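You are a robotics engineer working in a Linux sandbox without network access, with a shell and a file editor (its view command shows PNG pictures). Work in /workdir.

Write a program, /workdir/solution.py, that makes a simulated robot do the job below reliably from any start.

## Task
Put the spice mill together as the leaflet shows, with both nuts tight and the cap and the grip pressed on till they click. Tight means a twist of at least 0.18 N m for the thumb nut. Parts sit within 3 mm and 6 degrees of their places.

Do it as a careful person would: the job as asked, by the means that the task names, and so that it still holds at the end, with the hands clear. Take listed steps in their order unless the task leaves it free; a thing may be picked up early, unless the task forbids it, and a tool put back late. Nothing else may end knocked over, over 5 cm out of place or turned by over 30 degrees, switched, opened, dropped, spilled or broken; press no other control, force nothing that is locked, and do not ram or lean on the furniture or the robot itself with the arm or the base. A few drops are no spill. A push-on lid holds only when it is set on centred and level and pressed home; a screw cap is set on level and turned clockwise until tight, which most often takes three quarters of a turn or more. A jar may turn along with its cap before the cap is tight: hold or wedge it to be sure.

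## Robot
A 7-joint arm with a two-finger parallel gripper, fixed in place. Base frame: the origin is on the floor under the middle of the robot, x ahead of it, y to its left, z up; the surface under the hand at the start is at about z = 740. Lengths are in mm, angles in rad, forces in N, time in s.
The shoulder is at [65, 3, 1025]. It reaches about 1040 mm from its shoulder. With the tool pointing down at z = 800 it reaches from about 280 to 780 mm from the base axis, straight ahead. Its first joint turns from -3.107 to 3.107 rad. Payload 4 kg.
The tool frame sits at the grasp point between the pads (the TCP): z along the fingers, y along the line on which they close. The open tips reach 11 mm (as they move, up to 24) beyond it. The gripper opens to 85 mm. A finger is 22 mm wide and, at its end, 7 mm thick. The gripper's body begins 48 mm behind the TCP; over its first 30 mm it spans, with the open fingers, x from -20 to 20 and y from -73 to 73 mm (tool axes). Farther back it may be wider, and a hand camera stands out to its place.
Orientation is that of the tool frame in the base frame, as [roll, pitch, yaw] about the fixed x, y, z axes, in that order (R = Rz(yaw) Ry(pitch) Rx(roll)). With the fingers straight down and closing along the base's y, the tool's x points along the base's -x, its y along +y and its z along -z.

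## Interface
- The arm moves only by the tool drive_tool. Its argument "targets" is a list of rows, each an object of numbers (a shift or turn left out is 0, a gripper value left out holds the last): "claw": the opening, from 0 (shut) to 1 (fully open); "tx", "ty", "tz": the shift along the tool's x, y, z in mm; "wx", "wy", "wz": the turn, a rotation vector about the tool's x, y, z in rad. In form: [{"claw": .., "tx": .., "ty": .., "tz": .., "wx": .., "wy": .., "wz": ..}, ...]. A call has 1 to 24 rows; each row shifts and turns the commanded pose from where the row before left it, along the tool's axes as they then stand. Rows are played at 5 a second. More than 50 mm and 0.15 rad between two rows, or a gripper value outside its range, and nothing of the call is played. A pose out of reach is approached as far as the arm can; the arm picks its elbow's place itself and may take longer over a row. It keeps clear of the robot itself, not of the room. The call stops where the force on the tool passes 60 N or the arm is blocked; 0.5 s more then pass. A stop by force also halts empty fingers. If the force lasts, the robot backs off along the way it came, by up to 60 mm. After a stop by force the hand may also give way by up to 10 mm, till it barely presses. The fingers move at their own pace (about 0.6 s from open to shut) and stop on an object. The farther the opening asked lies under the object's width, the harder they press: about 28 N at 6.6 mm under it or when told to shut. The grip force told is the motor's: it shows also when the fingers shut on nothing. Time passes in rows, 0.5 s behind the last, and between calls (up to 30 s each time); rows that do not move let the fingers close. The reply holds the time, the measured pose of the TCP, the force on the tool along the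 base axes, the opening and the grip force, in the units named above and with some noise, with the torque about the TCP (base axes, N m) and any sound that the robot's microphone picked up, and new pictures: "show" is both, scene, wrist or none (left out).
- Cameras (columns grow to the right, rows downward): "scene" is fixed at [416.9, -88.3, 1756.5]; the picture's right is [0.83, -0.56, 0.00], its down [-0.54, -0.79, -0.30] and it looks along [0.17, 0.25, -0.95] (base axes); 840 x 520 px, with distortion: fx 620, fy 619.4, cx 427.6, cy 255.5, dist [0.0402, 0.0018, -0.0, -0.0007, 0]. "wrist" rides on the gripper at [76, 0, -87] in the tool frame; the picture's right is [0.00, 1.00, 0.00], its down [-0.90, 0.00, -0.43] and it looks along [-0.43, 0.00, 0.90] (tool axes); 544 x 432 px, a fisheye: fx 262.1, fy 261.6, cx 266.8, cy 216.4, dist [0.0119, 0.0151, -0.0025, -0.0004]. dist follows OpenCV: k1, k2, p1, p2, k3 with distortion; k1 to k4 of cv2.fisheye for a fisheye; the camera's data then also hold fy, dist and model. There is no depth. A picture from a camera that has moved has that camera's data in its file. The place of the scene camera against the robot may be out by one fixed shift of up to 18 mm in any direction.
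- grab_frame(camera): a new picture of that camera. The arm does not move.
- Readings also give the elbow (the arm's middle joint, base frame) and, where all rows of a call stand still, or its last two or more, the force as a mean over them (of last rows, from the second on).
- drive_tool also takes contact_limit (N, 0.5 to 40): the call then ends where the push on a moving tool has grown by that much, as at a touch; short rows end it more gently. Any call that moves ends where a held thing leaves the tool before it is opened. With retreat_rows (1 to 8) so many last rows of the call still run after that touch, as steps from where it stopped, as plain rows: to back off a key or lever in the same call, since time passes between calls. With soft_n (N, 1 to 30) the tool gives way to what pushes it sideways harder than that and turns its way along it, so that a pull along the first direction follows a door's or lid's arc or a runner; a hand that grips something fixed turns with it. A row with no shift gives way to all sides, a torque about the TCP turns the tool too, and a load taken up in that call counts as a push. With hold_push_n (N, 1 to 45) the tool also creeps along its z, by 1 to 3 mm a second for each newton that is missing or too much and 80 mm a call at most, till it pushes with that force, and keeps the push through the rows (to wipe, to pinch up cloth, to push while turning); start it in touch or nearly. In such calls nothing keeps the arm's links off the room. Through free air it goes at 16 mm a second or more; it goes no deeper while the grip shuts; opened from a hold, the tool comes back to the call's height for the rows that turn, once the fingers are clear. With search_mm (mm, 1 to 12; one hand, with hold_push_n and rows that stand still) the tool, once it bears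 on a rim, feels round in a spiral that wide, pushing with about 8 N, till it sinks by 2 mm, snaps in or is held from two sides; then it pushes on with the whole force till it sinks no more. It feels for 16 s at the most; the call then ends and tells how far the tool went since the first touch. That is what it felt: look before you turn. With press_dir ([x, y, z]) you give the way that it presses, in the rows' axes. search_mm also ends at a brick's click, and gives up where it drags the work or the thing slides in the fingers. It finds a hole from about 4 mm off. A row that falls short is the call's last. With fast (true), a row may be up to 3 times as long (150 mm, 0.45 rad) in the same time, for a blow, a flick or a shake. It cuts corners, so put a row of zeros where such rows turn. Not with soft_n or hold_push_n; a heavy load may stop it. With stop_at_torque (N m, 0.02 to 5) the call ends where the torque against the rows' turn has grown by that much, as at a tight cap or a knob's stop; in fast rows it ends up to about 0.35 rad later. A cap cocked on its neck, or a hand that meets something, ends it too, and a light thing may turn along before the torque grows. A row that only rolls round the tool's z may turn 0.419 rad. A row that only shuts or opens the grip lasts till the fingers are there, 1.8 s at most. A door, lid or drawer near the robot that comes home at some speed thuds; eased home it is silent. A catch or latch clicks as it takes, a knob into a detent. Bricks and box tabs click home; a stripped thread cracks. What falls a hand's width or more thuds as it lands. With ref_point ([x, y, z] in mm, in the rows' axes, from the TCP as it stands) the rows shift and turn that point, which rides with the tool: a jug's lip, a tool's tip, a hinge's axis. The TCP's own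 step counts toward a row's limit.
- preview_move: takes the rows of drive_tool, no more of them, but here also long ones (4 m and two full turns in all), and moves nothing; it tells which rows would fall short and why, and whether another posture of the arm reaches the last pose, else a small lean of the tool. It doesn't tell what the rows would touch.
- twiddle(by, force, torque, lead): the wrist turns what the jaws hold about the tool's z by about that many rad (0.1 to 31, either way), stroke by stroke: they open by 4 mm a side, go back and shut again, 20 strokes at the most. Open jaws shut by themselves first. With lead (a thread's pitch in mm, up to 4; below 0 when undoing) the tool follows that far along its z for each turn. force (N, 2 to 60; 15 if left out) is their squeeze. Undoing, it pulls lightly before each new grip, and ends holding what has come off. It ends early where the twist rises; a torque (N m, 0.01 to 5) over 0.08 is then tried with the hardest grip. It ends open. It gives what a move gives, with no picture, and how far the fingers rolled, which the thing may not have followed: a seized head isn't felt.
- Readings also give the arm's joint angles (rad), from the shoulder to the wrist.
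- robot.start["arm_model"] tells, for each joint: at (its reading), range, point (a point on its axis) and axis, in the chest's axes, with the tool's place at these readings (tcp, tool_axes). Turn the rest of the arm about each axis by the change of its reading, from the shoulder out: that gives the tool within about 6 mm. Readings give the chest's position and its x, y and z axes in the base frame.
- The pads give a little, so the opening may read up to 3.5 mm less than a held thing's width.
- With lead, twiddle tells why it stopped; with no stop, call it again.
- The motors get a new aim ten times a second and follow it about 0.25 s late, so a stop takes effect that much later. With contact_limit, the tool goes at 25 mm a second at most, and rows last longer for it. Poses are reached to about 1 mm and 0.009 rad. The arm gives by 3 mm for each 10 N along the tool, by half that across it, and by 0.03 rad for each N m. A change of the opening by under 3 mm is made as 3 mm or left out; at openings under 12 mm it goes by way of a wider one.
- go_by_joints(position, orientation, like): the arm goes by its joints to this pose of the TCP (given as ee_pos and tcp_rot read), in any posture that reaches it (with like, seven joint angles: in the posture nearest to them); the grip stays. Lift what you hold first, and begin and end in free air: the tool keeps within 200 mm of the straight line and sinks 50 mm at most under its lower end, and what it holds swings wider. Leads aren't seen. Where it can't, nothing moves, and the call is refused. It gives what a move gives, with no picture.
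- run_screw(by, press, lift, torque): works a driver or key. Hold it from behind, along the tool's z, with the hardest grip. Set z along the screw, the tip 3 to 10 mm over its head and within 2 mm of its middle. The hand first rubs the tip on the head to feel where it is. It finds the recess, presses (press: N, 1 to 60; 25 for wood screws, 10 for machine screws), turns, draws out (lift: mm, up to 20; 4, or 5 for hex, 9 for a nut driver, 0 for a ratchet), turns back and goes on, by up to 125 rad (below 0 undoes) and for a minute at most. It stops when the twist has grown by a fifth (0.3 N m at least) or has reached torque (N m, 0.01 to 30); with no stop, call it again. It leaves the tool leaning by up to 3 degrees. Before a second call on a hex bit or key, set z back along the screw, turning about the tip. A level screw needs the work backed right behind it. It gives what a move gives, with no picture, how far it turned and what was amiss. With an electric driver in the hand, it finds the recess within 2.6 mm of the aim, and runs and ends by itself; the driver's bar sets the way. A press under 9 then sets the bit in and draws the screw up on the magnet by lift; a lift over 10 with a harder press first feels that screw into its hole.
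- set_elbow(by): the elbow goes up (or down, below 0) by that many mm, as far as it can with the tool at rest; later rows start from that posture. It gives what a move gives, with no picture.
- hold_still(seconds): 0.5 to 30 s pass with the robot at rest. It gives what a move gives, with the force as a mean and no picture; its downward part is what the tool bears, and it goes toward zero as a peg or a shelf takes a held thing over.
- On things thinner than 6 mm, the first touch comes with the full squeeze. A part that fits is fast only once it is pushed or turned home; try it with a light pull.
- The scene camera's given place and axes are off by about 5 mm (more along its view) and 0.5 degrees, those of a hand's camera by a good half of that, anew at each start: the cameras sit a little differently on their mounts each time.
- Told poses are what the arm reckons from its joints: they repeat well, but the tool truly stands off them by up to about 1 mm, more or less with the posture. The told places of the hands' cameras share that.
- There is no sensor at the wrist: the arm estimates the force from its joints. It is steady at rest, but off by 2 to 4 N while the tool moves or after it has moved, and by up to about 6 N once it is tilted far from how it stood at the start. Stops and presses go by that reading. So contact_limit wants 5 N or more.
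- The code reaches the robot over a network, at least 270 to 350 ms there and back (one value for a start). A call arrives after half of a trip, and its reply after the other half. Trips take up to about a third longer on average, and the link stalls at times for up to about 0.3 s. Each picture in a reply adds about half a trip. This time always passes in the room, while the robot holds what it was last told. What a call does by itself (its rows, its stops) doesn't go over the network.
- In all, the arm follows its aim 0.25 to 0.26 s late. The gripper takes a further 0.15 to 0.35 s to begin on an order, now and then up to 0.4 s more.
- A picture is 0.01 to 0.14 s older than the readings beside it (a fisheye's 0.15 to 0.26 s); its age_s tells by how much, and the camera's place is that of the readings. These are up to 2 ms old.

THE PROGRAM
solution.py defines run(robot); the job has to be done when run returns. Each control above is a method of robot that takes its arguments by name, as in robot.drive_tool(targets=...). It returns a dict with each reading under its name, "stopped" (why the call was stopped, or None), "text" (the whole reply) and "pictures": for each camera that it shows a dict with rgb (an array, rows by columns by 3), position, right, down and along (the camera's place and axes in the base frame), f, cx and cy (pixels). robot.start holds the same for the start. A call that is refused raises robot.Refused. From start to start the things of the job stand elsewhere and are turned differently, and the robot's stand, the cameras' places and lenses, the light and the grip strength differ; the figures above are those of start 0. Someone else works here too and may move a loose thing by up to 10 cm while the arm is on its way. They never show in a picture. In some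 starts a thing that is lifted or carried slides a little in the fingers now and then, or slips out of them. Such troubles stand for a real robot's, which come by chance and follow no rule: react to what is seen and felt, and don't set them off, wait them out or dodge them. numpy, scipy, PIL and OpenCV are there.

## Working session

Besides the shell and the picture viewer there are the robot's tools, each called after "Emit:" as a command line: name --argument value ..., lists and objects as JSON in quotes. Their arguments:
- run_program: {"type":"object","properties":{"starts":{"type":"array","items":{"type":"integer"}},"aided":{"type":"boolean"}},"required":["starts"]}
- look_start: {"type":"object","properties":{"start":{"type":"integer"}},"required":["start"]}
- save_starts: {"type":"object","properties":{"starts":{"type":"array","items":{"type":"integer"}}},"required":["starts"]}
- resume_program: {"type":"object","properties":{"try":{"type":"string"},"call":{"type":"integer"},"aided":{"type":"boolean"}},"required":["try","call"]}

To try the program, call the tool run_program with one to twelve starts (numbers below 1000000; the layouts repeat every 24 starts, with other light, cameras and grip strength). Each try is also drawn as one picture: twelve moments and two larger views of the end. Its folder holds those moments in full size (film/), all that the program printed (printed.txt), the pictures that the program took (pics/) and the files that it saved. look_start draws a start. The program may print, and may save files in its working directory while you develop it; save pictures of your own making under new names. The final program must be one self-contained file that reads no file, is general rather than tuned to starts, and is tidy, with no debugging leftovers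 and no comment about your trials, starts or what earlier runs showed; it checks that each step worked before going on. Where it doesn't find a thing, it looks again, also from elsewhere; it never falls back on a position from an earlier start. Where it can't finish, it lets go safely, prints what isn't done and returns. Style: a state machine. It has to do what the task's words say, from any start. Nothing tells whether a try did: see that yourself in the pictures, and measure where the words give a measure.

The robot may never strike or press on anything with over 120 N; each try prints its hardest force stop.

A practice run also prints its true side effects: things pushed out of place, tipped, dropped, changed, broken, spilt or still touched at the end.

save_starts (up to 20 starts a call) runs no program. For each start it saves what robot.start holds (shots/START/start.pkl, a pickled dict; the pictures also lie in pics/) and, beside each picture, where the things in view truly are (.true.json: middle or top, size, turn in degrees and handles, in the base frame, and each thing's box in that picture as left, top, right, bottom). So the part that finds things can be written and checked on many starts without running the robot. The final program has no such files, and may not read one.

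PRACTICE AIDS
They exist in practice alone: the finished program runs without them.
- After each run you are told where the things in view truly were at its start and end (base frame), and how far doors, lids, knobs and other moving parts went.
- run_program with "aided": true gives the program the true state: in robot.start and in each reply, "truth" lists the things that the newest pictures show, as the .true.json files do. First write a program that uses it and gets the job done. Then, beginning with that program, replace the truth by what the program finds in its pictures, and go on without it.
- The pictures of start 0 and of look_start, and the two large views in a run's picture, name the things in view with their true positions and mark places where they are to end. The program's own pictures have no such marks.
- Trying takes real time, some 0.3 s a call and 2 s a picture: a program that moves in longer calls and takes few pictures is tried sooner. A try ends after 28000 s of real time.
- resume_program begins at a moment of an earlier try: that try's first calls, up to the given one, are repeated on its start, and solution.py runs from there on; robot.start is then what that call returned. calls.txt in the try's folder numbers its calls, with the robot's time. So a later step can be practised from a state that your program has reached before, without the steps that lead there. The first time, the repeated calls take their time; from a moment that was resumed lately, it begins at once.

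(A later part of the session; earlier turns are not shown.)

View /workdir/dev/m1.png

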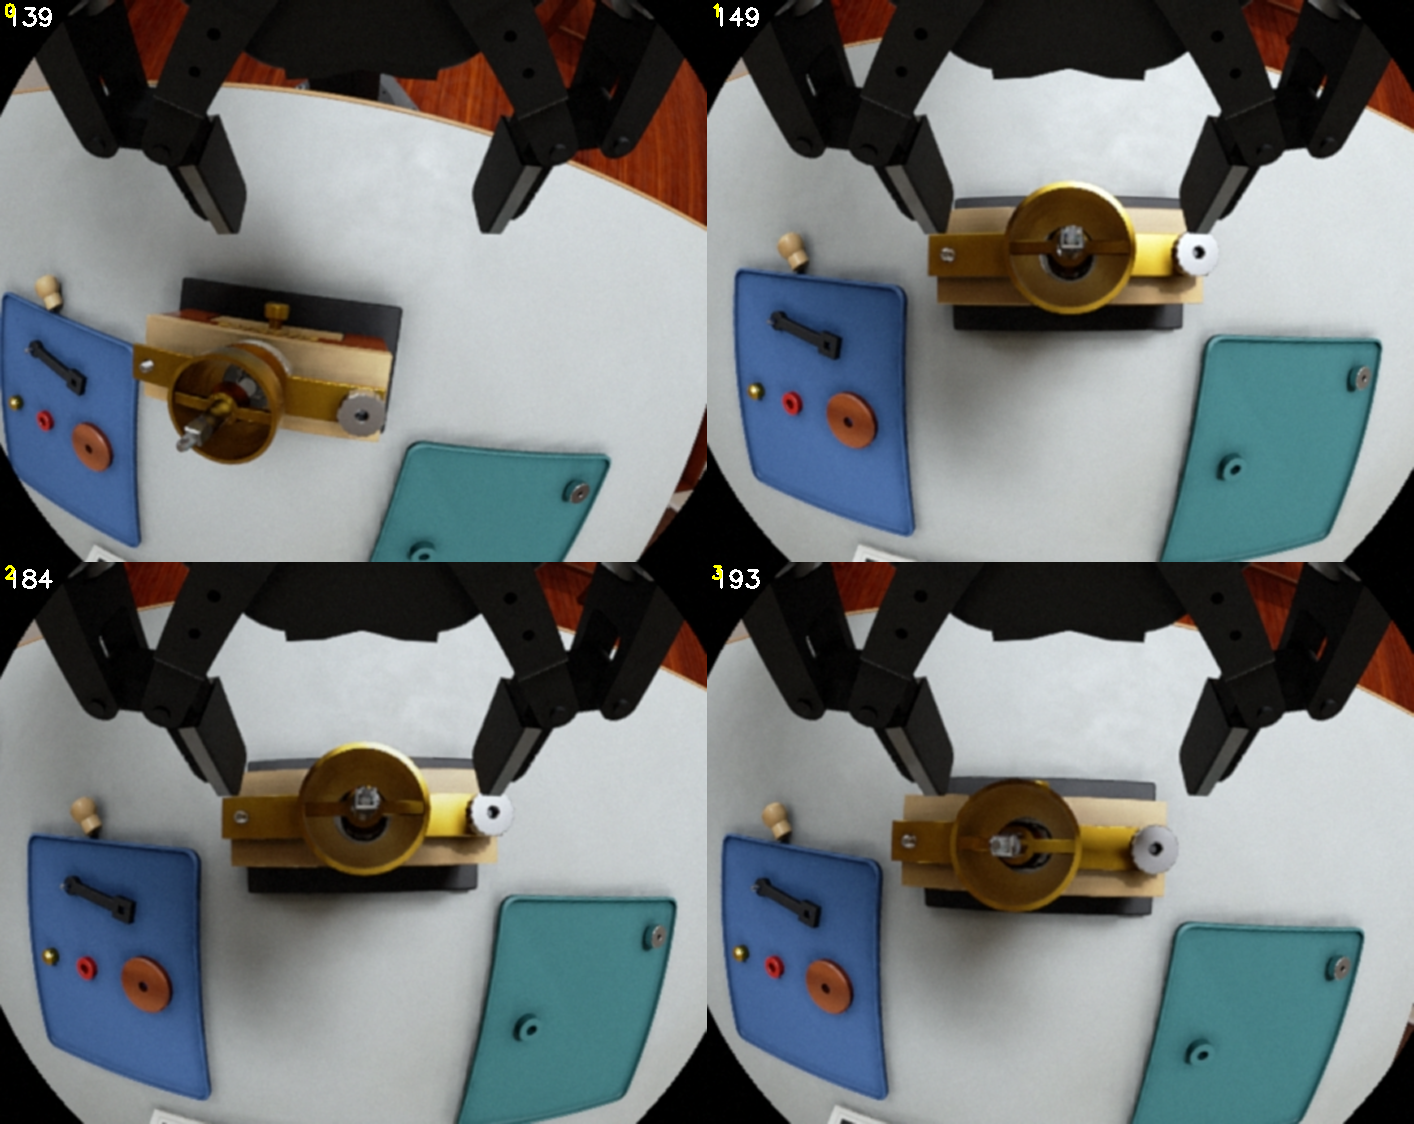

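```bash
cd /workdir/dev; cat sight.py
```

```text
# ---------------------------------------------------------------- pictures

BORDER = 100


def sample(image, uv):
    flat = uv.reshape(-1, 2).astype(np.float32)
    padded = np.resize(flat, (-(-len(flat) // 1024), 1024, 2))
    values = cv2.remap(image, padded, None, cv2.INTER_LINEAR, borderMode=cv2.BORDER_REPLICATE)
    return values.reshape(-1, *image.shape[2:])[:len(flat)].reshape(*uv.shape[:-1], *image.shape[2:])


def ramp(x, zero, one):
    return np.clip((x - zero) / (one - zero), 0, 1)


def paint_maps(rgb):
    """For each paint, how much each pixel looks like it; the grey table sets white."""
    pixels = rgb[::3, ::3].reshape(-1, 3)
    grey = pixels[(np.ptp(pixels, axis=1) < 0.42 * pixels.mean(1)) & (pixels.mean(1) > 90) & (pixels.max(1) < 250)]
    white = np.median(grey, 0) if len(grey) > 200 else np.full(3, 190.0)
    even = rgb * (white.mean() / white).astype(np.float32) + 8
    red, blue = np.log(even[..., 0] / even[..., 1]), np.log(even[..., 2] / even[..., 1])
    light = (even.max(2) - 8) / max(float(white.mean()), 150.0)
    plain = ramp(abs(red), 0.3, 0.15) * ramp(abs(blue), 0.25, 0.12)
    return {
        'black': ramp(abs(red), 0.35, 0.2) * ramp(abs(blue - 0.05), 0.35, 0.2) * ramp(light, 0.7, 0.45),
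        'white': plain * ramp(light, 0.4, 0.7),
        'steel': np.maximum(plain * ramp(light, 0.1, 0.3), 0.4),
        'blue': ramp(red, -0.05, -0.18) * ramp(blue, 0.1, 0.2),
        'teal': ramp(red, -0.12, -0.28) * ramp(abs(blue), 0.22, 0.12),
        'brass': ramp(blue, -0.3, -0.6) * ramp(red, 0.75, 0.5),
        'brown': ramp(red, 0.22, 0.38) * ramp(red, 1.3, 0.9) * ramp(blue, 0.1, -0.1) * ramp(blue, -0.95, -0.7),
        'red': ramp(red, 0.45, 0.8) * ramp(blue, -0.35, -0.2),
        'wood': np.maximum(ramp(red, 0.45, 0.3) * ramp(blue, -0.1, -0.2) * ramp(blue, -0.85, -0.6),
                           0.7 * ramp(light, 0.55, 0.4) * ramp(blue, -0.3, -0.5)) * ramp(red, -0.03, 0.05),
    }


def edge_maps(rgb):
    """For eight directions, how clear an edge facing that way runs within a pixel of each pixel."""
    gx, gy = (cv2.Sobel(rgb, cv2.CV_32F, *d, scale=1 / 8) for d in ((1, 0), (0, 1)))
    xx, yy, xy = (gx * gx).sum(2), (gy * gy).sum(2), (gx * gy).sum(2)
    facing = 0.5 * np.arctan2(2 * xy, xx - yy)
    slope = np.sqrt(xx + yy)
    rows, columns = np.indices(slope.shape, np.float32)
    beside = [cv2.remap(slope, columns + k * np.cos(facing), rows + k * np.sin(facing), cv2.INTER_LINEAR)
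              for k in (-1, 1)]
    clear = ramp(slope / (rgb.mean(2) + 40), 0.025, 0.11) * (slope >= np.maximum(*beside))
    maps = [(clear * np.cos(facing - k * math.pi / 8) ** 12).astype(np.float32) for k in range(8)]
    return np.stack([0.75 * cv2.dilate(m, np.ones((3, 3))) + 0.25 * m for m in maps])


class View:
    """A picture with its camera. `mount` corrects the camera's told place; `hand` is what the hand hides."""

    def __init__(self, picture, mount=None):
        self.told = Pose(picture['position'],
                         square_up(np.array([picture['right'], picture['down'], picture['along']], float).T))
        self.place = self.told @ (mount or Pose())
        self.focal = np.array([picture['f'], picture.get('fy', picture['f'])])
        self.centre = np.array([picture['cx'], picture['cy']])
        self.dist = np.array(picture['dist'], float)
        self.fisheye = picture['model'] == 'fisheye'
        self.rgb = cv2.GaussianBlur(picture['rgb'].astype(np.float32), (0, 0), 0.6)
        self.tool, self.hand = None, None
        self.levels = {}

    def pixels(self, P):
        x, y, z = np.moveaxis(self.place.inv()(P), -1, 0)
        if self.fisheye:
            r = np.hypot(x, y) + 1e-9
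            t = np.arctan2(r, z)
            k, t2 = self.dist, np.minimum(t * t, 2.0)
            gain = t * (1 + t2 * (k[0] + t2 * (k[1] + t2 * (k[2] + t2 * k[3])))) / r
            a, b = x * gain, y * gain
        else:
            k1, k2, p1, p2, k3 = self.dist
            x, y = x / z, y / z
            r2 = x * x + y * y
            gain = 1 + r2 * (k1 + r2 * (k2 + r2 * k3))
            a = x * gain + 2 * p1 * x * y + p2 * (r2 + 2 * x * x)
            b = y * gain + p1 * (r2 + 2 * y * y) + 2 * p2 * x * y
        return np.stack([a, b], -1) * self.focal + self.centre

    def shows(self, P, others=()):
        """Which points are in the picture and not behind the hand or the other things."""
        uv = self.pixels(P)
        seen = np.all((uv > 5) & (uv < np.array(self.rgb.shape[1::-1]) - 5), axis=1)
        if self.fisheye:
            seen &= np.linalg.norm(uv - self.centre, axis=1) < 265
        hiders = [(t.shape, t.pose, 0.0) for t in others] + ([(self.hand, self.tool, -1.2)] if self.hand else [])
        for bulk, pose, margin in hiders:
            back = pose.inv()
            seen[seen] = ~bulk.hides(back(P[seen]), back(self.place.p), margin)
        return seen

    def across(self, P, T):
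        """Pixels of edge points, and the edges' normals in the picture."""
        uv = self.pixels(P)
        along = unit(self.pixels(P + 0.1 * T) - uv)
        return uv, np.stack([-along[:, 1], along[:, 0]], 1)

    def find_edges(self, uv, normal, reach):
        """The offset along each normal to the best edge within reach, and how clear that edge is."""
        step = 0.5
        s = np.arange(-reach - 1, reach + 1.01, step)
        tangent = np.stack([normal[:, 1], -normal[:, 0]], 1)
        line = uv[:, None] + s[:, None] * normal[:, None]
        colour = sum(sample(self.rgb, line + k * tangent[:, None]) for k in (-1, 0, 1)) / 3
        slope = np.linalg.norm(colour[:, 2:] - colour[:, :-2], axis=2)
        s = s[1:-1]
        clear = slope / (colour[:, 1:-1].mean(2) + 40)
        peak = (slope[:, 1:-1] >= slope[:, :-2]) & (slope[:, 1:-1] > slope[:, 2:])
        merit = peak * np.minimum(clear[:, 1:-1], 0.25) * np.exp(-0.5 * (s[1:-1] / (0.7 * reach)) ** 2)
        rows, best = np.arange(len(uv)), merit.argmax(1) + 1
        a, b, c = (slope[rows, best + k] for k in (-1, 0, 1))
        offset = s[best] + step * np.clip(0.5 * (a - c) / (a - 2 * b + c - 1e-9), -0.5, 0.5)
        return offset, ramp(clear[rows, best], 0.025, 0.125) * (merit.max(1) > 0)

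    def paints(self):
        return paint_maps(self.rgb)

    def maps(self, shrink):
        """The eight edge maps and then the paint maps, of the picture made smaller by `shrink`."""
        if shrink not in self.levels:
            def small(image):
                return cv2.resize(image, None, fx=1 / shrink, fy=1 / shrink, interpolation=cv2.INTER_AREA)
            maps = np.concatenate([edge_maps(small(self.rgb)), [small(m) for m in self.paints.values()]])
            self.levels[shrink] = np.pad(maps.astype(np.float32), ((0, 0), (BORDER, BORDER), (BORDER, BORDER)))
        return self.levels[shrink]

    def scale(self, p):
        """Pixels to the millimetre at a point."""
        return self.focal[0] / np.linalg.norm(p - self.place.p)


# ---------------------------------------------------------------- fitting shapes to pictures

def seen_edges(view, thing, others):
    P, T = thing.shape.edges(thing.pose.inv()(view.place.p))
    seen = view.shows(thing.pose(P), others)
    return P[seen], T[seen]


def share_shown(view, thing, others):
    """How much of a thing the hand, the other things and the picture's frame leave in view."""
    faces = thing.shape.template(thing.pose.inv()(view.place.p))[2]
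    return view.shows(thing.pose(faces), others).mean() if len(faces) else 0.0


def misfit(view, pose, P, T, reach):
    """For edge points: their places, pixels moved per millimetre, offsets to the picture's edges, weights."""
    W = pose(P)
    uv, normal = view.across(W, T @ pose.R.T)
    offset, clear = view.find_edges(uv, normal, reach)
    gain = np.stack([np.einsum('ij,ij->i', view.pixels(W + 0.01 * e) - uv, normal) / 0.01 for e in np.eye(3)], 1)
    return W, gain, offset, 0.6 * clear / (1 + (offset / (0.3 * reach)) ** 2) ** 2


def paint_match(view, thing, others):
    """How well a picture shows a thing's paints where its faces should be, from 0 to 1."""
    F, paints = thing.shape.faces(thing.pose.inv()(view.place.p))
    seen = view.shows(thing.pose(F), others)
    if not seen.any():
        return 0.0
    uv, paints = view.pixels(thing.pose(F[seen])), paints[seen]
    likeness = [sample(view.paints[p], uv[paints == p]) for p in set(paints)]
    worst = min([a.mean() for a in likeness if len(a) >= 4], default=1.0)
    return float(ramp(np.concatenate(likeness).mean(), 0.1, 0.65) * ramp(worst, -0.2, 0.25))


def rate(view, thing, others=()):
    """How well a picture bears out a thing's pose, from 0 to 1, mainly by its edges."""
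    P, T = seen_edges(view, thing, others)
    if len(P) < 20:
        return 0.0
    uv, normal = view.across(thing.pose(P), T @ thing.pose.R.T)
    offset, clear = view.find_edges(uv, normal, 2)
    edges = np.mean(np.sqrt(clear) * np.exp(-0.5 * (offset / 0.7) ** 2))
    return float(edges * (0.7 + 0.3 * paint_match(view, thing, others)))


def fit(views, thing, slack, others=(), reaches=(5, 3, 2, 2), axes=np.eye(3), pivot=None, prior=None):
    """Slide a thing onto the pictures' edges.

    `slack` tells how far it may stray from `prior`: three shifts and three turns about `pivot`, along `axes`.
    """
    prior = prior or thing.pose
    anchor = thing.shape.middle if pivot is None else prior.inv()(pivot)
    basis = np.kron(np.eye(2), axes)
    stiffness = basis @ np.diag(1 / np.square(slack)) @ basis.T
    pose, edges = thing.pose, None
    for k, reach in enumerate(reaches):
        if k % 2 == 0:
            edges = [seen_edges(view, thing.at(pose), others) for view in views]
        for _ in range(2):
            H = stiffness.copy()
            g = -stiffness @ np.r_[pose(anchor) - prior(anchor), turn_of(pose.R @ prior.R.T)]
            for view, (P, T) in zip(views, edges):
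                if len(P):
                    W, gain, offset, weight = misfit(view, pose, P, T, reach)
                    J = np.c_[gain, np.cross(W - pose(anchor), gain)]
                    H += J.T @ (J * weight[:, None])
                    g += J.T @ (weight * offset)
            x = np.linalg.solve(H, g)
            pose = pose.turned(x[3:], pose(anchor)).shifted(x[:3])
    found = thing.at(pose)
    found.match = float(np.mean([rate(view, found, others) for view in views]))
    return found


def fit_mount(views, thing, others):
    """Fit the wrist camera's true place on its mount together with a thing that the views show from all sides."""
    stiffness = 1 / np.square([3, 3, 5, 0.008, 0.008, 0.008, 20, 20, 0.01, 0.0001, 0.0001, 0.5])
    mount, pose, guesses = Pose(), thing.pose, []
    for view in views:
        view.place = view.told
        seeds = [slide(view, thing.at(pose.shifted(view.told.R[:, 2] * d)), 9)[1] for d in (-9, -4.5, 0, 4.5, 9)]
        fits = [fit([view], seed, (3, 3, 3, 0.005, 0.005, 0.03), others) for seed in seeds]
        guesses.append(max(fits, key=lambda t: t.match))
    for number, reach in enumerate((4, 4, 3, 3, 2, 2)):
        H = np.diag(stiffness)
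        g = -stiffness * np.r_[mount.p, turn_of(mount.R), pose.p - thing.pose.p, turn_of(pose.R @ thing.pose.R.T)]
        for view, guess in zip(views, guesses):
            P, T = seen_edges(view, thing.at(pose), others)
            W, gain, offset, weight = misfit(view, pose, P, T, reach)
            if number == 0:
                offset, weight = np.sum(gain * (guess.pose(P) - W), axis=1), np.full(len(P), guess.match ** 4)
            own = gain @ view.place.R
            J = np.c_[-own, -np.cross(view.place.inv()(W), own), gain, np.cross(W - pose.p, gain)]
            H += J.T @ (J * weight[:, None]) / 4
            g += J.T @ (weight * offset) / 4
        x = np.linalg.solve(H, g)
        mount, pose = mount @ Pose(x[:3], turn(x[3:6])), pose.turned(x[9:]).shifted(x[6:9])
        for view in views:
            view.place = view.told @ mount
    return mount, Thing(thing.kind, pose, np.mean([rate(view, thing.at(pose), others) for view in views]))


def fit_outline(view, tray):
    """Slide a tray to where its paint ends along its rim, whose many close edges would mislead a fit by edges."""
    paint, size = view.paints[tray.shape.skin_paints[0]], tray.shape.hi
    sides = [(level(k * math.pi / 2), along) for k in range(4) for along in spread(-0.9, 0.9, 0.03)]
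    outward = np.array([out for out, _ in sides])
    rim = size * np.array([out + along * np.cross(UP, out) + UP for out, along in sides])

    def moved(x):
        return upright(tray.pose.p + (x[0], x[1], 0), tray.pose.yaw + x[2] / size[1])

    def mismatch(x):
        inner, outer = (moved(x)(rim + by * outward) for by in (-2, 2))
        contrast = sample(paint, view.pixels(inner)) - sample(paint, view.pixels(outer))
        return -np.mean(contrast * view.shows(outer))

    best = minimize(mismatch, np.zeros(3), method='Nelder-Mead',
                    options={'initial_simplex': 4 * np.eye(4, 3), 'xatol': 0.1, 'fatol': 1e-3})
    return Thing(tray.kind, moved(best.x), -best.fun)


def faces_right_way(views, body):
    """Whether the body's front is where its pose says: the label there is yellower than the wood beside it."""
    def yellowness(view, P):
        red, green, blue = sample(view.rgb, view.pixels(P)).T
        return np.median((green - blue) / (red - blue + 12))

    def evidence(pose):
        label, wood = (pose([(side * x, -29.5, z) for side in (-1, 1) for x in xs for z in (56, 58, 60, 62)])
                       for xs in (range(1, 31, 2), range(42, 72, 2)))
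        total = 0.0
        for view in views:
            facing = unit(label.mean(0) - view.place.p) @ pose.R[:, 1]
            seen = [P[view.shows(P)] for P in (label, wood)]
            if facing > 0.1 and all(map(len, seen)):
                total += facing * (yellowness(view, seen[0]) - yellowness(view, seen[1]) - 0.14)
        return total

    return evidence(body.pose) > evidence(body.pose.turned(UP * math.pi))


def shrink_for(view, thing):
    return next((s for s in (1, 1.5, 2, 3, 4) if thing.shape.radius * view.scale(thing.middle) / s < 30), 6)


def scores(view, thing, shrink, n):
    """How well a thing suits the picture, made smaller by `shrink`, at each shift by up to n pixels."""
    P, T, F, paints = thing.shape.template(thing.pose.inv()(view.place.p))
    uv, normal = view.across(thing.pose(P), T @ thing.pose.R.T)
    layers = np.r_[np.round(np.arctan2(normal[:, 1], normal[:, 0]) * 8 / math.pi).astype(int) % 8,
                   [8 + list(view.paints).index(p) for p in paints]].astype(int)
    weights = np.r_[np.full(len(P), 0.6 / len(P)), np.full(len(F), 0.4 / max(len(F), 1))]
    uv = np.round((np.vstack([uv, view.pixels(thing.pose(F))]) + 0.5) / shrink - 0.5).astype(int)
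    windows = np.lib.stride_tricks.sliding_window_view(view.maps(shrink), (2 * n + 1, 2 * n + 1), axis=(1, 2))
    columns, rows = (np.clip(uv[:, k] + BORDER - n, 0, windows.shape[2 - k] - 1) for k in (0, 1))
    return np.tensordot(weights.astype(np.float32), windows[layers, rows, columns], 1)


def slide(view, thing, span):
    """Shift a thing by up to `span` over the table to where it suits the picture best: (score, thing)."""
    shrink = shrink_for(view, thing)
    gain = (view.pixels(thing.middle + np.eye(3)[:2]) - view.pixels(thing.middle)).T / shrink
    n = min(int(span * np.abs(gain).max()) + 1, BORDER // 2 - 1)
    score = scores(view, thing, shrink, n)
    row, column = np.unravel_index(score.argmax(), score.shape)
    shift = np.r_[np.linalg.solve(gain, [column - n, row - n]), 0]
    return float(score.max()), thing.at(thing.pose.shifted(shift))


CUBE = np.array(list(itertools.product(np.linspace(-1, 1, 15), repeat=3)))


def float_about(views, thing, span, floor, blur=1):
    """Shift a thing by up to `span` any way above the floor to where it suits all pictures best: (score, thing)."""
    shifts, total = CUBE * span, 0.0
    shifts[:, 2] = np.maximum(shifts[:, 2], floor - thing.pose(thing.shape.edge_points)[:, 2].min())
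    for view in views:
        shrink = shrink_for(view, thing) * blur
        moves = shifts @ (view.pixels(thing.middle + np.eye(3)) - view.pixels(thing.middle)) / shrink
        n = min(int(np.abs(moves).max()) + 1, BORDER // 2 - 1)
        total = total + sample(scores(view, thing, shrink, n), moves + n)
    return float(total.max()) / len(views), thing.at(thing.pose.shifted(shifts[total.argmax()]))


def headings(view, thing, around=math.pi):
    """The thing turned about the vertical in steps that its template can tell apart."""
    flat = abs(thing.pose.R[2, 2]) > 0.99
    repeats = REPEATS.get(thing.kind, 0) if flat else 1
    if repeats == 0:
        return [thing]
    step = 3.0 * shrink_for(view, thing) / (thing.shape.radius * view.scale(thing.middle))
    limit = min(around, math.pi / repeats)
    return [thing.at(thing.pose.turned(UP * a, thing.middle)) for a in spread(-limit, limit, min(step, 0.25))]


def climb(best, beside, refit, merit=lambda thing: thing.match, margin=0.0):
    """Fit anew from poses beside the best fit for as long as that betters it, since close edges trap a fit."""
    for _ in range(4):
        trial = max(map(refit, beside(best)), key=merit)
        gain = merit(trial) - merit(best)
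        if gain > margin:
            best = trial
        if gain < margin + 0.02:
            break
    return best


RESTING = (20, 20, 0.3, 0.001, 0.001, 0.5)


def spot(view, seeds, span, others=(), keep=3):
    """The best fits, best first, of things that rest within `span` of the seeds."""
    scored = sorted((slide(view, seed, span) for seed in seeds), key=lambda s: -s[0])
    chosen = []
    for _, thing in scored:
        if len(chosen) < keep and not any(np.linalg.norm(thing.middle - t.middle) < 0.4 * thing.shape.radius
                                          and np.linalg.norm(turn_of(thing.pose.R @ t.pose.R.T)) < 0.2 for t in chosen):
            chosen.append(thing)
    fits = [fit([view], t, RESTING, others, (2 * shrink_for(view, t) + 1, 3, 2, 2)) for t in chosen]
    best = max(fits, key=lambda t: t.match, default=None)
    if best and 0.25 < best.match < 0.75:
        nudge = 1.8 * shrink_for(view, best) / view.scale(best.middle)
        spins = [k * nudge / best.shape.radius for k in (-4, -2.5, -1, 1, 2.5, 4)] * (best.kind in REPEATS)

        def beside(thing):
            return ([thing.pose.shifted(nudge * level(thing.pose.yaw + k * math.pi / 2)) for k in range(4)]
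                    + [thing.pose.turned(UP * a, thing.middle) for a in spins])

        fits.append(climb(best, beside, lambda pose: fit([view], best.at(pose), RESTING, others, (4, 2, 2))))
    return sorted(fits, key=lambda t: -t.match)


def unlike(scored, most):
    """The best of (score, thing) pairs, leaving out those that are turned and placed much like a better one."""
    kept = {}
    for score, thing in sorted(scored, key=lambda pair: -pair[0]):
        lengthwise = thing.pose.R[:, 0] * (REPEATS.get(thing.kind) in (1, 2))
        key = np.r_[thing.pose.R[:, 2], lengthwise, thing.middle / (1.5 * thing.shape.radius)]
        if len(kept) < most and all(np.linalg.norm(key - other) > 0.3 for other in kept):
            kept[tuple(key)] = score, thing
    return [thing for _, thing in kept.values()]


def square_heading(view, centre):
    """How a small level square, seen from straight above, is turned; up to a quarter turn."""
    x, y = np.meshgrid(*[np.arange(-7, 7.1, 0.25)] * 2)
    patch = sample(view.rgb.mean(2), view.pixels(centre + np.stack([x, y, 0 * x], -1)))
    gy, gx = np.gradient(patch)
    weight = np.hypot(gx, gy) * ramp(np.hypot(x, y), 6.0, 4.8)
    return np.angle(np.sum(weight * np.exp(4j * np.arctan2(gy, gx)))) / 4
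```

```bash
cd /workdir/dev; sed -n 95,300p geo0.py; cat lib.py
```

```text
# ---------------------------------------------------------------- shapes

class Box:
    def __init__(self, xs, ys, zs, paint=None):
        self.lo, self.hi = np.array([xs, ys, zs], float).T
        self.paint = paint

    def inside(self, P, margin):
        return np.all((P > self.lo + margin) & (P < self.hi - margin), axis=-1)

    def creases(self, gap):
        points, tangents = [], []
        for a in range(3):
            b, c = (a + 1) % 3, (a + 2) % 3
            along = spread(self.lo[a], self.hi[a], gap)
            for vb in (self.lo[b], self.hi[b]):
                for vc in (self.lo[c], self.hi[c]):
                    P = np.zeros((len(along), 3))
                    P[:, a], P[:, b], P[:, c] = along, vb, vc
                    points.append(P)
                    tangents.append(np.tile(np.eye(3)[a], (len(along), 1)))
        return np.vstack(points), np.vstack(tangents)

    def skin(self, gap):
        points, normals = [], []
        for a in range(3):
            b, c = (a + 1) % 3, (a + 2) % 3
            B, C = np.meshgrid(spread(self.lo[b], self.hi[b], gap), spread(self.lo[c], self.hi[c], gap))
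            for value, sign in ((self.lo[a], -1), (self.hi[a], 1)):
                P = np.zeros((B.size, 3))
                P[:, a], P[:, b], P[:, c] = value, B.ravel(), C.ravel()
                points.append(P)
                normals.append(np.tile(sign * np.eye(3)[a], (B.size, 1)))
        return np.vstack(points), np.vstack(normals)

    def outline(self, eye, gap):
        return np.zeros((0, 3)), np.zeros((0, 3)), np.zeros((0, 3))


class Lathe:
    """A turned solid; the profile (radius, height) runs up its outer side."""

    def __init__(self, profile, paint=None, at=(0, 0, 0), axis=UP):
        self.profile = np.array(profile, float)
        self.paint = paint
        self.place = Pose(at, swing(UP, np.asarray(axis, float)))
        r, z = self.profile[:, 0].max(), self.profile[:, 1]
        corners = self.place([[-r, -r, z.min()], [r, r, z.max()]])
        self.lo, self.hi = corners.min(0), corners.max(0)

    def inside(self, P, margin):
        Q = self.place.inv()(P)
        r, z = self.profile.T
        limit = np.interp(Q[..., 2], z + 1e-6 * np.arange(len(z)), r)
        return ((np.hypot(Q[..., 0], Q[..., 1]) < limit - margin)
                & (Q[..., 2] > z[0] + margin) & (Q[..., 2] < z[-1] - margin))

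    def circle(self, r, z, gap):
        a = spread(0, 2 * math.pi * r, min(gap, max(0.5 * r, 1.0))) / r
        out = np.stack([np.cos(a), np.sin(a), 0 * a], 1)
        return self.place(out * r + UP * z), out @ self.place.R.T

    def creases(self, gap):
        rings = [self.circle(r, z, gap) for r, z in self.profile]
        return np.vstack([P for P, _ in rings]), np.cross(self.place.R[:, 2], np.vstack([N for _, N in rings]))

    def skin(self, gap):
        line = np.vstack([[0, self.profile[0, 1]], self.profile, [0, self.profile[-1, 1]]])
        points, normals = [], []
        for a, b in zip(line[:-1], line[1:]):
            length = np.linalg.norm(b - a)
            dr, dz = (b - a) / length
            for s in spread(0, length, gap):
                P, out = self.circle(a[0] + s * dr, a[1] + s * dz, gap)
                points.append(P)
                normals.append(out * dz - self.place.R[:, 2] * dr)
        return np.vstack(points), np.vstack(normals)

    def outline(self, eye, gap):
        """Where the curved sides turn away from an eye: points, tangents and normals."""
        e = self.place.inv()(eye)
        rho, phi = math.hypot(e[0], e[1]), heading(e)
        rows = [np.zeros((0, 9))]
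        for (r0, z0), (r1, z1) in zip(self.profile[:-1], self.profile[1:]):
            if z1 - z0 < 0.01:
                continue
            slope = (r1 - r0) / (z1 - z0)
            cos = (r0 + slope * (e[2] - z0)) / (rho + 1e-9)
            if abs(cos) >= 1:
                continue
            s = spread(0, z1 - z0, gap)[:, None]
            for side in (-1, 1):
                out = level(phi + side * math.acos(cos))
                along = out * slope + UP
                P = out * r0 + UP * z0 + s * along
                rows.append(np.hstack([P, np.tile(np.r_[unit(along), unit(out - slope * UP)], (len(P), 1))]))
        rows = np.vstack(rows)
        return self.place(rows[:, :3]), rows[:, 3:6] @ self.place.R.T, rows[:, 6:] @ self.place.R.T


def spread(lo, hi, gap):
    n = max(1, round(abs(hi - lo) / gap))
    return lo + (np.arange(n) + 0.5) * (hi - lo) / n


def rod(r, z0, z1, paint=None, x=0.0):
    return Lathe([(r, z0), (r, z1)], paint, (x, 0, 0))


def slab(length, width, z0, z1, paint=None, x=0.0):
    return Box((x - length / 2, x + length / 2), (-width / 2, width / 2), (z0, z1), paint)


class Shape:
    """Solids added in order, where one with no paint is cut out, with the edges and faces that a camera sees."""

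    def __init__(self, solids, gap=2.0):
        self.solids, self.gap, self.templates = solids, gap, {}
        self.lo = np.min([s.lo for s in solids if s.paint], 0)
        self.hi = np.max([s.hi for s in solids if s.paint], 0)
        self.middle = (self.lo + self.hi) / 2
        self.radius = np.linalg.norm(self.hi - self.lo) / 2
        P, T = (np.vstack(a) for a in zip(*(s.creases(gap) for s in solids)))
        U = unit(np.cross(T, [0.3, 0.5, 0.81]))
        a = spread(0, 2 * math.pi, 0.13)[:, None, None]
        filled = self.inside(P + 0.2 * (np.cos(a) * U + np.sin(a) * np.cross(T, U))).mean(0)
        keep = (filled > 0.05) & (filled < 0.95) & (abs(filled - 0.5) > 0.07)
        self.edge_points, self.edge_tangents = P[keep], T[keep]
        skins = [s.skin(1.5 * gap) for s in solids]
        P = np.vstack([P for P, _ in skins])
        N = np.vstack([N if s.paint else -N for s, (_, N) in zip(solids, skins)])
        paints = np.concatenate([[s.paint or solids[0].paint] * len(P) for s, (P, _) in zip(solids, skins)])
        keep = self.inside(P - 0.2 * N) & ~self.inside(P + 0.2 * N)
        self.skin_points, self.skin_normals, self.skin_paints = P[keep], N[keep], paints[keep]

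    def inside(self, P, margin=0.0):
        flat = P.reshape(-1, 3)
        result = np.zeros(len(flat), bool)
        near = np.flatnonzero(np.all((flat > self.lo + margin) & (flat < self.hi - margin), axis=1))
        if len(near):
            Q, hit = flat[near], np.zeros(len(near), bool)
            for s in self.solids:
                hit = hit | s.inside(Q, margin) if s.paint else hit & ~s.inside(Q, -margin)
            result[near] = hit
        return result.reshape(P.shape[:-1])

    def hides(self, P, eye, margin=0.25):
        """Which points lie behind this shape as seen from the eye."""
        ray = unit(eye - P) + 1e-9
        a, b = (self.lo - P) / ray, (self.hi - P) / ray
        first, last = np.maximum(np.minimum(a, b).max(1), 0.3), np.maximum(a, b).min(1)
        crossing = np.flatnonzero(last > first)
        hidden = np.zeros(len(P), bool)
        if len(crossing):
            first, last = first[crossing, None], last[crossing, None]
            steps = int(np.clip((last - first).max() / 1.5, 8, 36))
            s = first + (last - first) * spread(0, 1, 1 / steps) ** 1.5
            hidden[crossing] = self.inside(P[crossing, None] + s[..., None] * ray[crossing, None], margin).any(1)
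        return hidden

    def edges(self, eye):
        """Points and tangents of the edges that an eye sees."""
        P, T, N = (np.vstack(a) for a in zip(*(s.outline(eye, self.gap) for s in self.solids if s.paint)))
        keep = self.inside(P - 0.2 * N) & ~self.inside(P + 0.2 * N)
        P, T = np.vstack([self.edge_points, P[keep]]), np.vstack([self.edge_tangents, T[keep]])
        seen = ~self.hides(P, eye)
        return P[seen], T[seen]

    def faces(self, eye, most=150):
        """Surface points that an eye sees, with their paints."""
        facing = np.einsum('ij,ij->i', unit(eye - self.skin_points), self.skin_normals)
        index = np.flatnonzero(facing > 0.3)
        index = index[np.linspace(0, len(index) - 1, min(len(index), most)).astype(int)]
        index = index[~self.hides(self.skin_points[index], eye)]
        return self.skin_points[index], self.skin_paints[index]

    def template(self, eye):
        """A thinned-out copy of edges() and faces(), shared among nearby eyes."""
        away = eye - self.middle
        key = tuple(np.round(unit(away) * 8).astype(int)) + (round(3 * math.log(np.linalg.norm(away))),)
        if key not in self.templates:
            P, T = self.edges(eye)
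            index = np.linspace(0, len(P) - 1, min(len(P), 140)).astype(int)
            self.templates[key] = (P[index], T[index], *self.faces(eye, 70))
        return self.templates[key]


class Boxes:
    """A rough bulk made of boxes, given by their lowest and highest corners."""

    def __init__(self, lo, hi):
        self.lo, self.hi = np.atleast_2d(lo), np.atleast_2d(hi)
        self.corners = np.vstack([np.where(high, self.hi, self.lo) for high in itertools.product((0, 1), repeat=3)])

    def hides(self, P, eye, margin):
        ray = (P - eye)[:, None] + 1e-9
        a, b = (self.lo + margin - eye) / ray, (self.hi - margin - eye) / ray
        first, last = np.minimum(a, b).max(2), np.maximum(a, b).min(2)
        return ((first < last) & (first > 0) & (first < 1)).any(1)

    def gap(self, P, most=20.0):
        """The distance to the nearest of the points, if less than `most`."""
        P = P[np.all((P > self.lo.min(0) - most) & (P < self.hi.max(0) + most), axis=1), None]
        outside = np.maximum(np.maximum(self.lo - P, P - self.hi), 0)
        return math.sqrt(np.einsum('ijk,ijk->ij', outside, outside).min(initial=most ** 2))
import pickle, json, glob, time, os
_d=os.path.dirname(os.path.abspath(__file__))
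for _f in ('geo0.py','parts.py','sight.py','arm.py','bench.py','job.py'):
    if os.path.exists(_d+'/'+_f): exec(compile(open(_d+'/'+_f).read(),_f,'exec'))
np.set_printoptions(precision=2,suppress=True,linewidth=170)
NAMES={'spice mill body':'body','spice catcher':'drawer','mill deck':'deck','grinding ring':'ring','grinding spindle':'spindle','brass hopper':'hopper','hopper cover':'cover','red collar':'collar','crank arm':'arm','thumb nut':'nut','spindle cap':'cap','crank grip':'grip','blue mill tray':'blue tray','teal mill tray':'teal tray'}
def loadpics(run,cam='wrist'):
    out={}
    for f in sorted(glob.glob(_d+'/../runs/%s*/pics/*_%s.png'%(run,cam))):
        d=json.load(open(f[:-3]+'json')); d['rgb']=cv2.imread(f)[:,:,::-1]; out[int(f.split('/')[-1].split('_')[0])]=d
    return out
from mont import montage
CAM=Pose(LENS,square_up(np.array([[0,1,0],[-0.902,0,-0.4315],[-0.4315,0,0.902]]).T))
def wview(pic,mount=None,opening=85):
    v=View(pic,mount); v.tool=v.told@CAM.inv(); v.hand=hand_shape(opening); return v
def truth(i):
    return [t for t in json.load(open(_d+'/../shots/%d/pics/000_scene.true.json'%(i%24)))['things'] if t['name'] in NAMES]
def overlay(v,things,scale=3,crop=True,others=(),pad=12):
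    im=cv2.resize(v.rgb[:,:,::-1].clip(0,255).astype(np.uint8),None,fx=scale,fy=scale,interpolation=cv2.INTER_CUBIC); U=[]
    for t in things:
        P,T=seen_edges(v,t,[o for o in list(things)+list(others) if o is not t]); uv=v.pixels(t.pose(P)); U.append(uv)
        for u in uv: cv2.circle(im,tuple(np.round((u+0.5)*scale-0.5).astype(int)),1,(0,255,0),-1)
    U=np.vstack(U) if U else []
    if crop and len(U):
        lo=(np.maximum(U.min(0)-pad,0)*scale).astype(int); hi=((U.max(0)+pad)*scale).astype(int); im=im[lo[1]:hi[1],lo[0]:hi[0]]
    return im[::-1,::-1].copy()
exec(open(_d+'/devtail.py').read().split('_STATES = {}')[0].replace('np.set_printoptions','(lambda **k:0)'))
class Run:
    def __init__(s,name):
        s.dir=(glob.glob(_d+'/../runs/'+name.rstrip('*'))+glob.glob(_d+'/../runs/%s'%name))[0]; s.states,s.shots,s.truth=pickle.load(open(s.dir+'/states.pkl','rb'))
        s.files={}
        for f in sorted(glob.glob(s.dir+'/pics/*_wrist.json')):
            if f.endswith('true.json'): continue
            d=json.load(open(f))
            for n,sh in s.shots.items():
                if np.allclose(sh[3],d['position'],atol=0.06) and n not in s.files: s.files[n]=f; break
    def state(s,n):
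        k=[k for k in s.states if k[0]<=n][-1]; return _dec(s.states[k])
    def view(s,n,mount=None):
        d=json.load(open(s.files[n])); d['rgb']=cv2.imread(s.files[n][:-4]+'png')[:,:,::-1]
        v=View(d,mount or s.state(n+3)['arm']['mount']); p,r,o,_=s.shots[n]
        v.tool=Pose(p,Rotation.from_euler('xyz',r).as_matrix()); v.hand=hand_shape(int(np.clip(round(o),0,85))); return v
    def true(s,n):
        return [t for t in s.truth[n] if t['name'] in NAMES]
def trace(*a): pass
def mkjob(r,k):
    st=_dec(r.states[k]); j=Job.__new__(Job); vars(j).update(st['job']); j.arm=Arm.__new__(Arm); vars(j.arm).update(st['arm']); j.bench=Bench(); vars(j.bench).update(st['bench'])
    if j.part is not None:
        j.part=next((t for t in j.bench.loose if t.kind==j.part.kind and np.allclose(t.pose.p,j.part.pose.p)),j.part)
    return j
@functools.lru_cache(None)
def layout(i):
    T={}
    for d in glob.glob(_d+'/../shots/*'):
        if int(d.split('/')[-1])%24==i%24:
            for f in glob.glob(d+'/pics/*.true.json'):
                ts=[t for t in json.load(open(f))['things'] if t['name'] in NAMES]
                for k in set(t['name'] for t in ts):
                    got=[t for t in ts if t['name']==k]
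                    if len(got)>len(T.get(NAMES[k],[])): T[NAMES[k]]=got
    return T
def runs(*pre):
    return [os.path.basename(d) for p in pre for d in sorted(glob.glob(_d+'/../runs/%s*'%p)) if os.path.exists(d+'/states.pkl')]
```

```bash
cd /workdir/dev; cat parts.py; cat t39.py; cat ed.py
```

```text
# ---------------------------------------------------------------- the things

STUD = 68.0
CRANK = 75.0
TRAY_FLOOR = 4.6


def both_ends(make):
    return [make(-STUD), make(STUD)]


def tray(paint):
    return Shape([slab(238.5, 268.5, 0, 12, paint), slab(230, 260, TRAY_FLOOR, 12)], gap=5)


SHAPES = {
    'body': Shape([slab(189.4, 109.2, 1.5, 13.5, 'black'), slab(163.8, 57.9, 13.5, 69.7, 'brown'),
                   slab(60.3, 40, 49.7, 69.7), Box((-52.25, 52.25), (-29, 23), (13.5, 49.7)),
                   Box((-34, 34), (-29.5, -28.9), (53.5, 65.5), 'brass'),
                   *both_ends(lambda x: rod(2.9, 69.7, 103.3, 'steel', x)),
                   *both_ends(lambda x: rod(5, 0, 1.5, 'black', x)),
                   slab(60.3, 13.8, 53, 58.3, 'steel'), rod(9, 58.3, 67.6, 'steel'), rod(5.1, 58.3, 67.6)], gap=2.5),
    'drawer': Shape([slab(101.6, 50.3, 0, 34, 'wood'), slab(92.3, 41, 4, 34),
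                     Lathe([(3, 0), (3, 8.9), (8.75, 8.9), (8.75, 18.4)], 'brass', (0, -25.15, 19.8), (0, -1, 0))]),
    'deck': Shape([slab(164.2, 58.2, 0, 11.9, 'wood'), rod(20.9, 0, 11.9),
                   *both_ends(lambda x: rod(8.8, 11.9, 21.7, 'brass', x)),
                   *both_ends(lambda x: rod(3.55, 0, 21.7, None, x))]),
    'ring': Shape([Lathe([(20, 0), (20, 10), (27, 10), (27, 20)], 'white'), rod(16.1, 0, 20)], gap=1.5),
    'spindle': Shape([rod(4.5, 0, 13.7, 'steel'), Lathe([(12.6, 13.7), (12.6, 21.7), (6.9, 36.2)], 'white'),
                      rod(4.9, 36.2, 100, 'steel'), slab(7.2, 7.2, 100, 109, 'steel'),
                      Lathe([(2.85, 109), (2.85, 117), (1.6, 120)], 'steel')], gap=1.5),
    'hopper': Shape([slab(161.7, 24.1, 0, 3.7, 'brass'),
                     Lathe([(26.9, 0), (26.9, 3.7), (20.7, 3.7), (28.95, 26.6), (28.95, 44)], 'brass'),
                     Lathe([(17.7, 0), (26.2, 26.6), (26.2, 44)]), *both_ends(lambda x: rod(3.65, 0, 3.7, None, x)),
                     slab(53, 4.8, 35, 40.5, 'brass'), rod(8.6, 32, 40.5, 'brass'), rod(5.5, 32, 40.5)], gap=1.5),
    'nut': Shape([Lathe([(8, 0), (8, 4.5), (12.65, 4.5), (12.65, 14.5)], 'steel'), rod(3.6, 0, 14.5)], gap=1.2),
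    'cover': Shape([Lathe([(29, 0), (29, 7.9), (27, 10)], 'brown'), rod(5.45, 0, 10)], gap=1.5),
    'collar': Shape([rod(11.9, 0, 9.7, 'red'), rod(5.6, 0, 9.7)], gap=1.2),
    'arm': Shape([slab(21.8, 21.8, 0, 9.7, 'black'), Box((10.9, CRANK), (-5.75, 5.75), (0, 8.9), 'black'),
                  rod(9.95, 0, 9.7, 'black', CRANK), slab(8.2, 8.2, 0, 9.7),
                  Lathe([(2.9, 9.7), (2.9, 19), (1.75, 22)], 'steel', (CRANK, 0, 0))], gap=1.5),
    'cap': Shape([Lathe([(8.95, 0), (8.95, 12.9), (5, 17)], 'brass'), rod(3.2, 0, 12)], gap=1.0),
    'grip': Shape([Lathe([(10, 0), (10, 12), (14, 18.5), (14, 28.7), (9, 33.7)], 'wood'), rod(3.2, 0, 13)], gap=1.2),
    'socket': Shape([rod(10, 0, 13.4, 'teal'), rod(5, 0, 13.4)]),
    'teal tray': tray('teal'),
    'blue tray': tray('blue'),
}

# How often a thing repeats in one turn about its upright axis; 0 for a round one.
REPEATS = {'body': 1, 'drawer': 1, 'arm': 1, 'deck': 2, 'hopper': 2, 'spindle': 4, 'teal tray': 2, 'blue tray': 2}

# The ways in which a thing can rest on a flat top, as turns in degrees about its x and y.
RESTS = {
    'drawer': [(0, 0), (-90, 0), (180, 0)],
    'deck': [(0, 0), (180, 0)],
    'ring': [(0, 0), (180, 0), (0, 90)],
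    'spindle': [(0, 0), (0, 95)],
    'hopper': [(0, 0), (180, 0)],
    'nut': [(0, 0), (180, 0), (0, 90)],
    'cover': [(0, 0), (180, 0), (0, 90)],
    'collar': [(0, 0), (0, 90)],
    'arm': [(0, 0), (90, 0), (-90, 0), (180, 9)],
    'cap': [(0, 0), (0, 90), (180, 0)],
    'grip': [(0, 78), (0, 90), (0, 0), (180, 0)],
}


def rests(kind):
    return [turn([0, math.radians(b), 0]) @ turn([math.radians(a), 0, 0]) for a, b in RESTS.get(kind, [(0, 0)])]


class Thing:
    """A shape at a pose, with how well the last picture bore that pose out."""

    def __init__(self, kind, pose, match=0.0):
        self.kind, self.shape, self.pose, self.match = kind, SHAPES[kind], pose, match

    def at(self, pose):
        return Thing(self.kind, pose)

    @property
    def middle(self):
        return self.pose(self.shape.middle)

    def points(self):
        return self.pose(np.vstack([self.shape.edge_points, self.shape.skin_points[::3]]))

    def holds(self, P):
        return self.shape.inside(self.pose.inv()(P))

    def overlaps(self, other):
        return other.holds(self.pose(self.shape.skin_points - 1.5 * self.shape.skin_normals)).mean() > 0.04

    def touches(self, other):
        """Whether it stands on the other thing, or nearly."""
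        return any(other.holds(self.points - UP * drop).any() for drop in (2, 5, 8))


def resting(kind, R, middle, floor):
    """A thing turned by R, its middle over the given spot and its lowest point on the floor."""
    shape = SHAPES[kind]
    p = np.asarray(middle, float)[:2] - (R @ shape.middle)[:2]
    return Thing(kind, Pose([*p, floor - (shape.edge_points @ R[2]).min()], R))


# ---------------------------------------------------------------- the hand's bulk

def tip_reach(opening):
    """How far the fingertips stand beyond the TCP."""
    return math.sqrt(57 ** 2 - (opening / 2 - 5.5) ** 2) - 32.6


@functools.lru_cache(None)
def hand_shape(opening):
    half, tip = opening / 2, tip_reach(opening)
    swung = 0.8 * (1 - opening / 85)
    knuckle = np.array([30.6 + 31.7 * math.cos(swung - 0.12), -83.5 + 31.7 * math.sin(swung - 0.12)])
    halves = [(11, half, half + 7.3, tip - 38, tip), (8, half + 7, half + 14, tip - 38, tip - 6),
              (14, half, half + 17, tip - 52, tip - 38), (14, half + 10, half + 31, tip - 57, tip - 45),
              (20, 0, 38, -80, -48), (40, 0, 44, -145, -78), (47, 0, 47, -350, -145)]
    for width, a, b in ((19.5, np.array([13.2, -77.5]), np.array([half + 8.3, tip - 52])),
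                        (13.5, knuckle, np.array([half + 25.7, tip - 51]))):
        for y, z in np.linspace(a, b, 6):
            halves.append((width, y - 6.5, y + 6.5, z - 6, z + 6))
    lo = [(-w, y, z0) for w, y0, y1, z0, _ in halves for y in (y0, -y1)]
    hi = [(w, y, z1) for w, y0, y1, _, z1 in halves for y in (y1, -y0)]
    return Boxes(lo + [(40, -26, -130), (40, -50, -215)], hi + [(106, 26, -67), (100, 50, -140)])
from lib import *
import sys
for name in runs(*sys.argv[1:]):
    r=Run(name); ks=sorted(r.states)
    for k in ks:
        if k[1]!='EXAMINE': continue
        end=next((q[0] for q in ks if q[0]>k[0]),None)
        if end is None: continue
        ns=[n for n in sorted(r.files) if k[0]<n<=end]
        j=mkjob(r,k); b=j.bench
        if len(ns)<2 or abs(np.linalg.det(j.body.R)-1)>1e-2 if b.mill else False: continue
        part=next(t for t in b.loose if t.kind==j.step.kind); b.forget(part)
        T=[t for n in ns if n in r.truth for t in (r.truth[n]['things'] if isinstance(r.truth[n],dict) else r.truth[n]) if NAMES.get(t['name'])==part.kind]
        if not T: continue
        T=min(T[::-1],key=lambda t:np.linalg.norm(t['centre']-part.middle))
        if np.linalg.norm(T['centre']-part.middle)>30: continue
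        key=(name,tuple(np.round(np.array(T['centre'])/3)))
        if key==globals().get('last'): continue
        last=key
        f=b.fit_askew([r.view(n) for n in ns],part)
        bad=abs(math.degrees(f.pose.tilt)-T.get('tilt',0))>6 or np.linalg.norm(f.middle-T['centre'])>3
        print('BAD' if bad else 'ok ',name[4:],k[0],part.kind,np.round(f.middle-T['centre'],1),round(math.degrees(f.pose.tilt)),T.get('tilt'),round(f.match,2),flush=True)
def sub(f,a,b,n=1):
    s=open(f).read(); assert s.count(a)>=1,(f,a[:60]); assert n==0 or s.count(a)==n,(f,a[:60],s.count(a)); open(f,'w').write(s.replace(a,b))
def between(f,a,b,new):
    s=open(f).read(); i=s.index(a); j=s.index(b,i); open(f,'w').write(s[:i]+new+s[j:])
```

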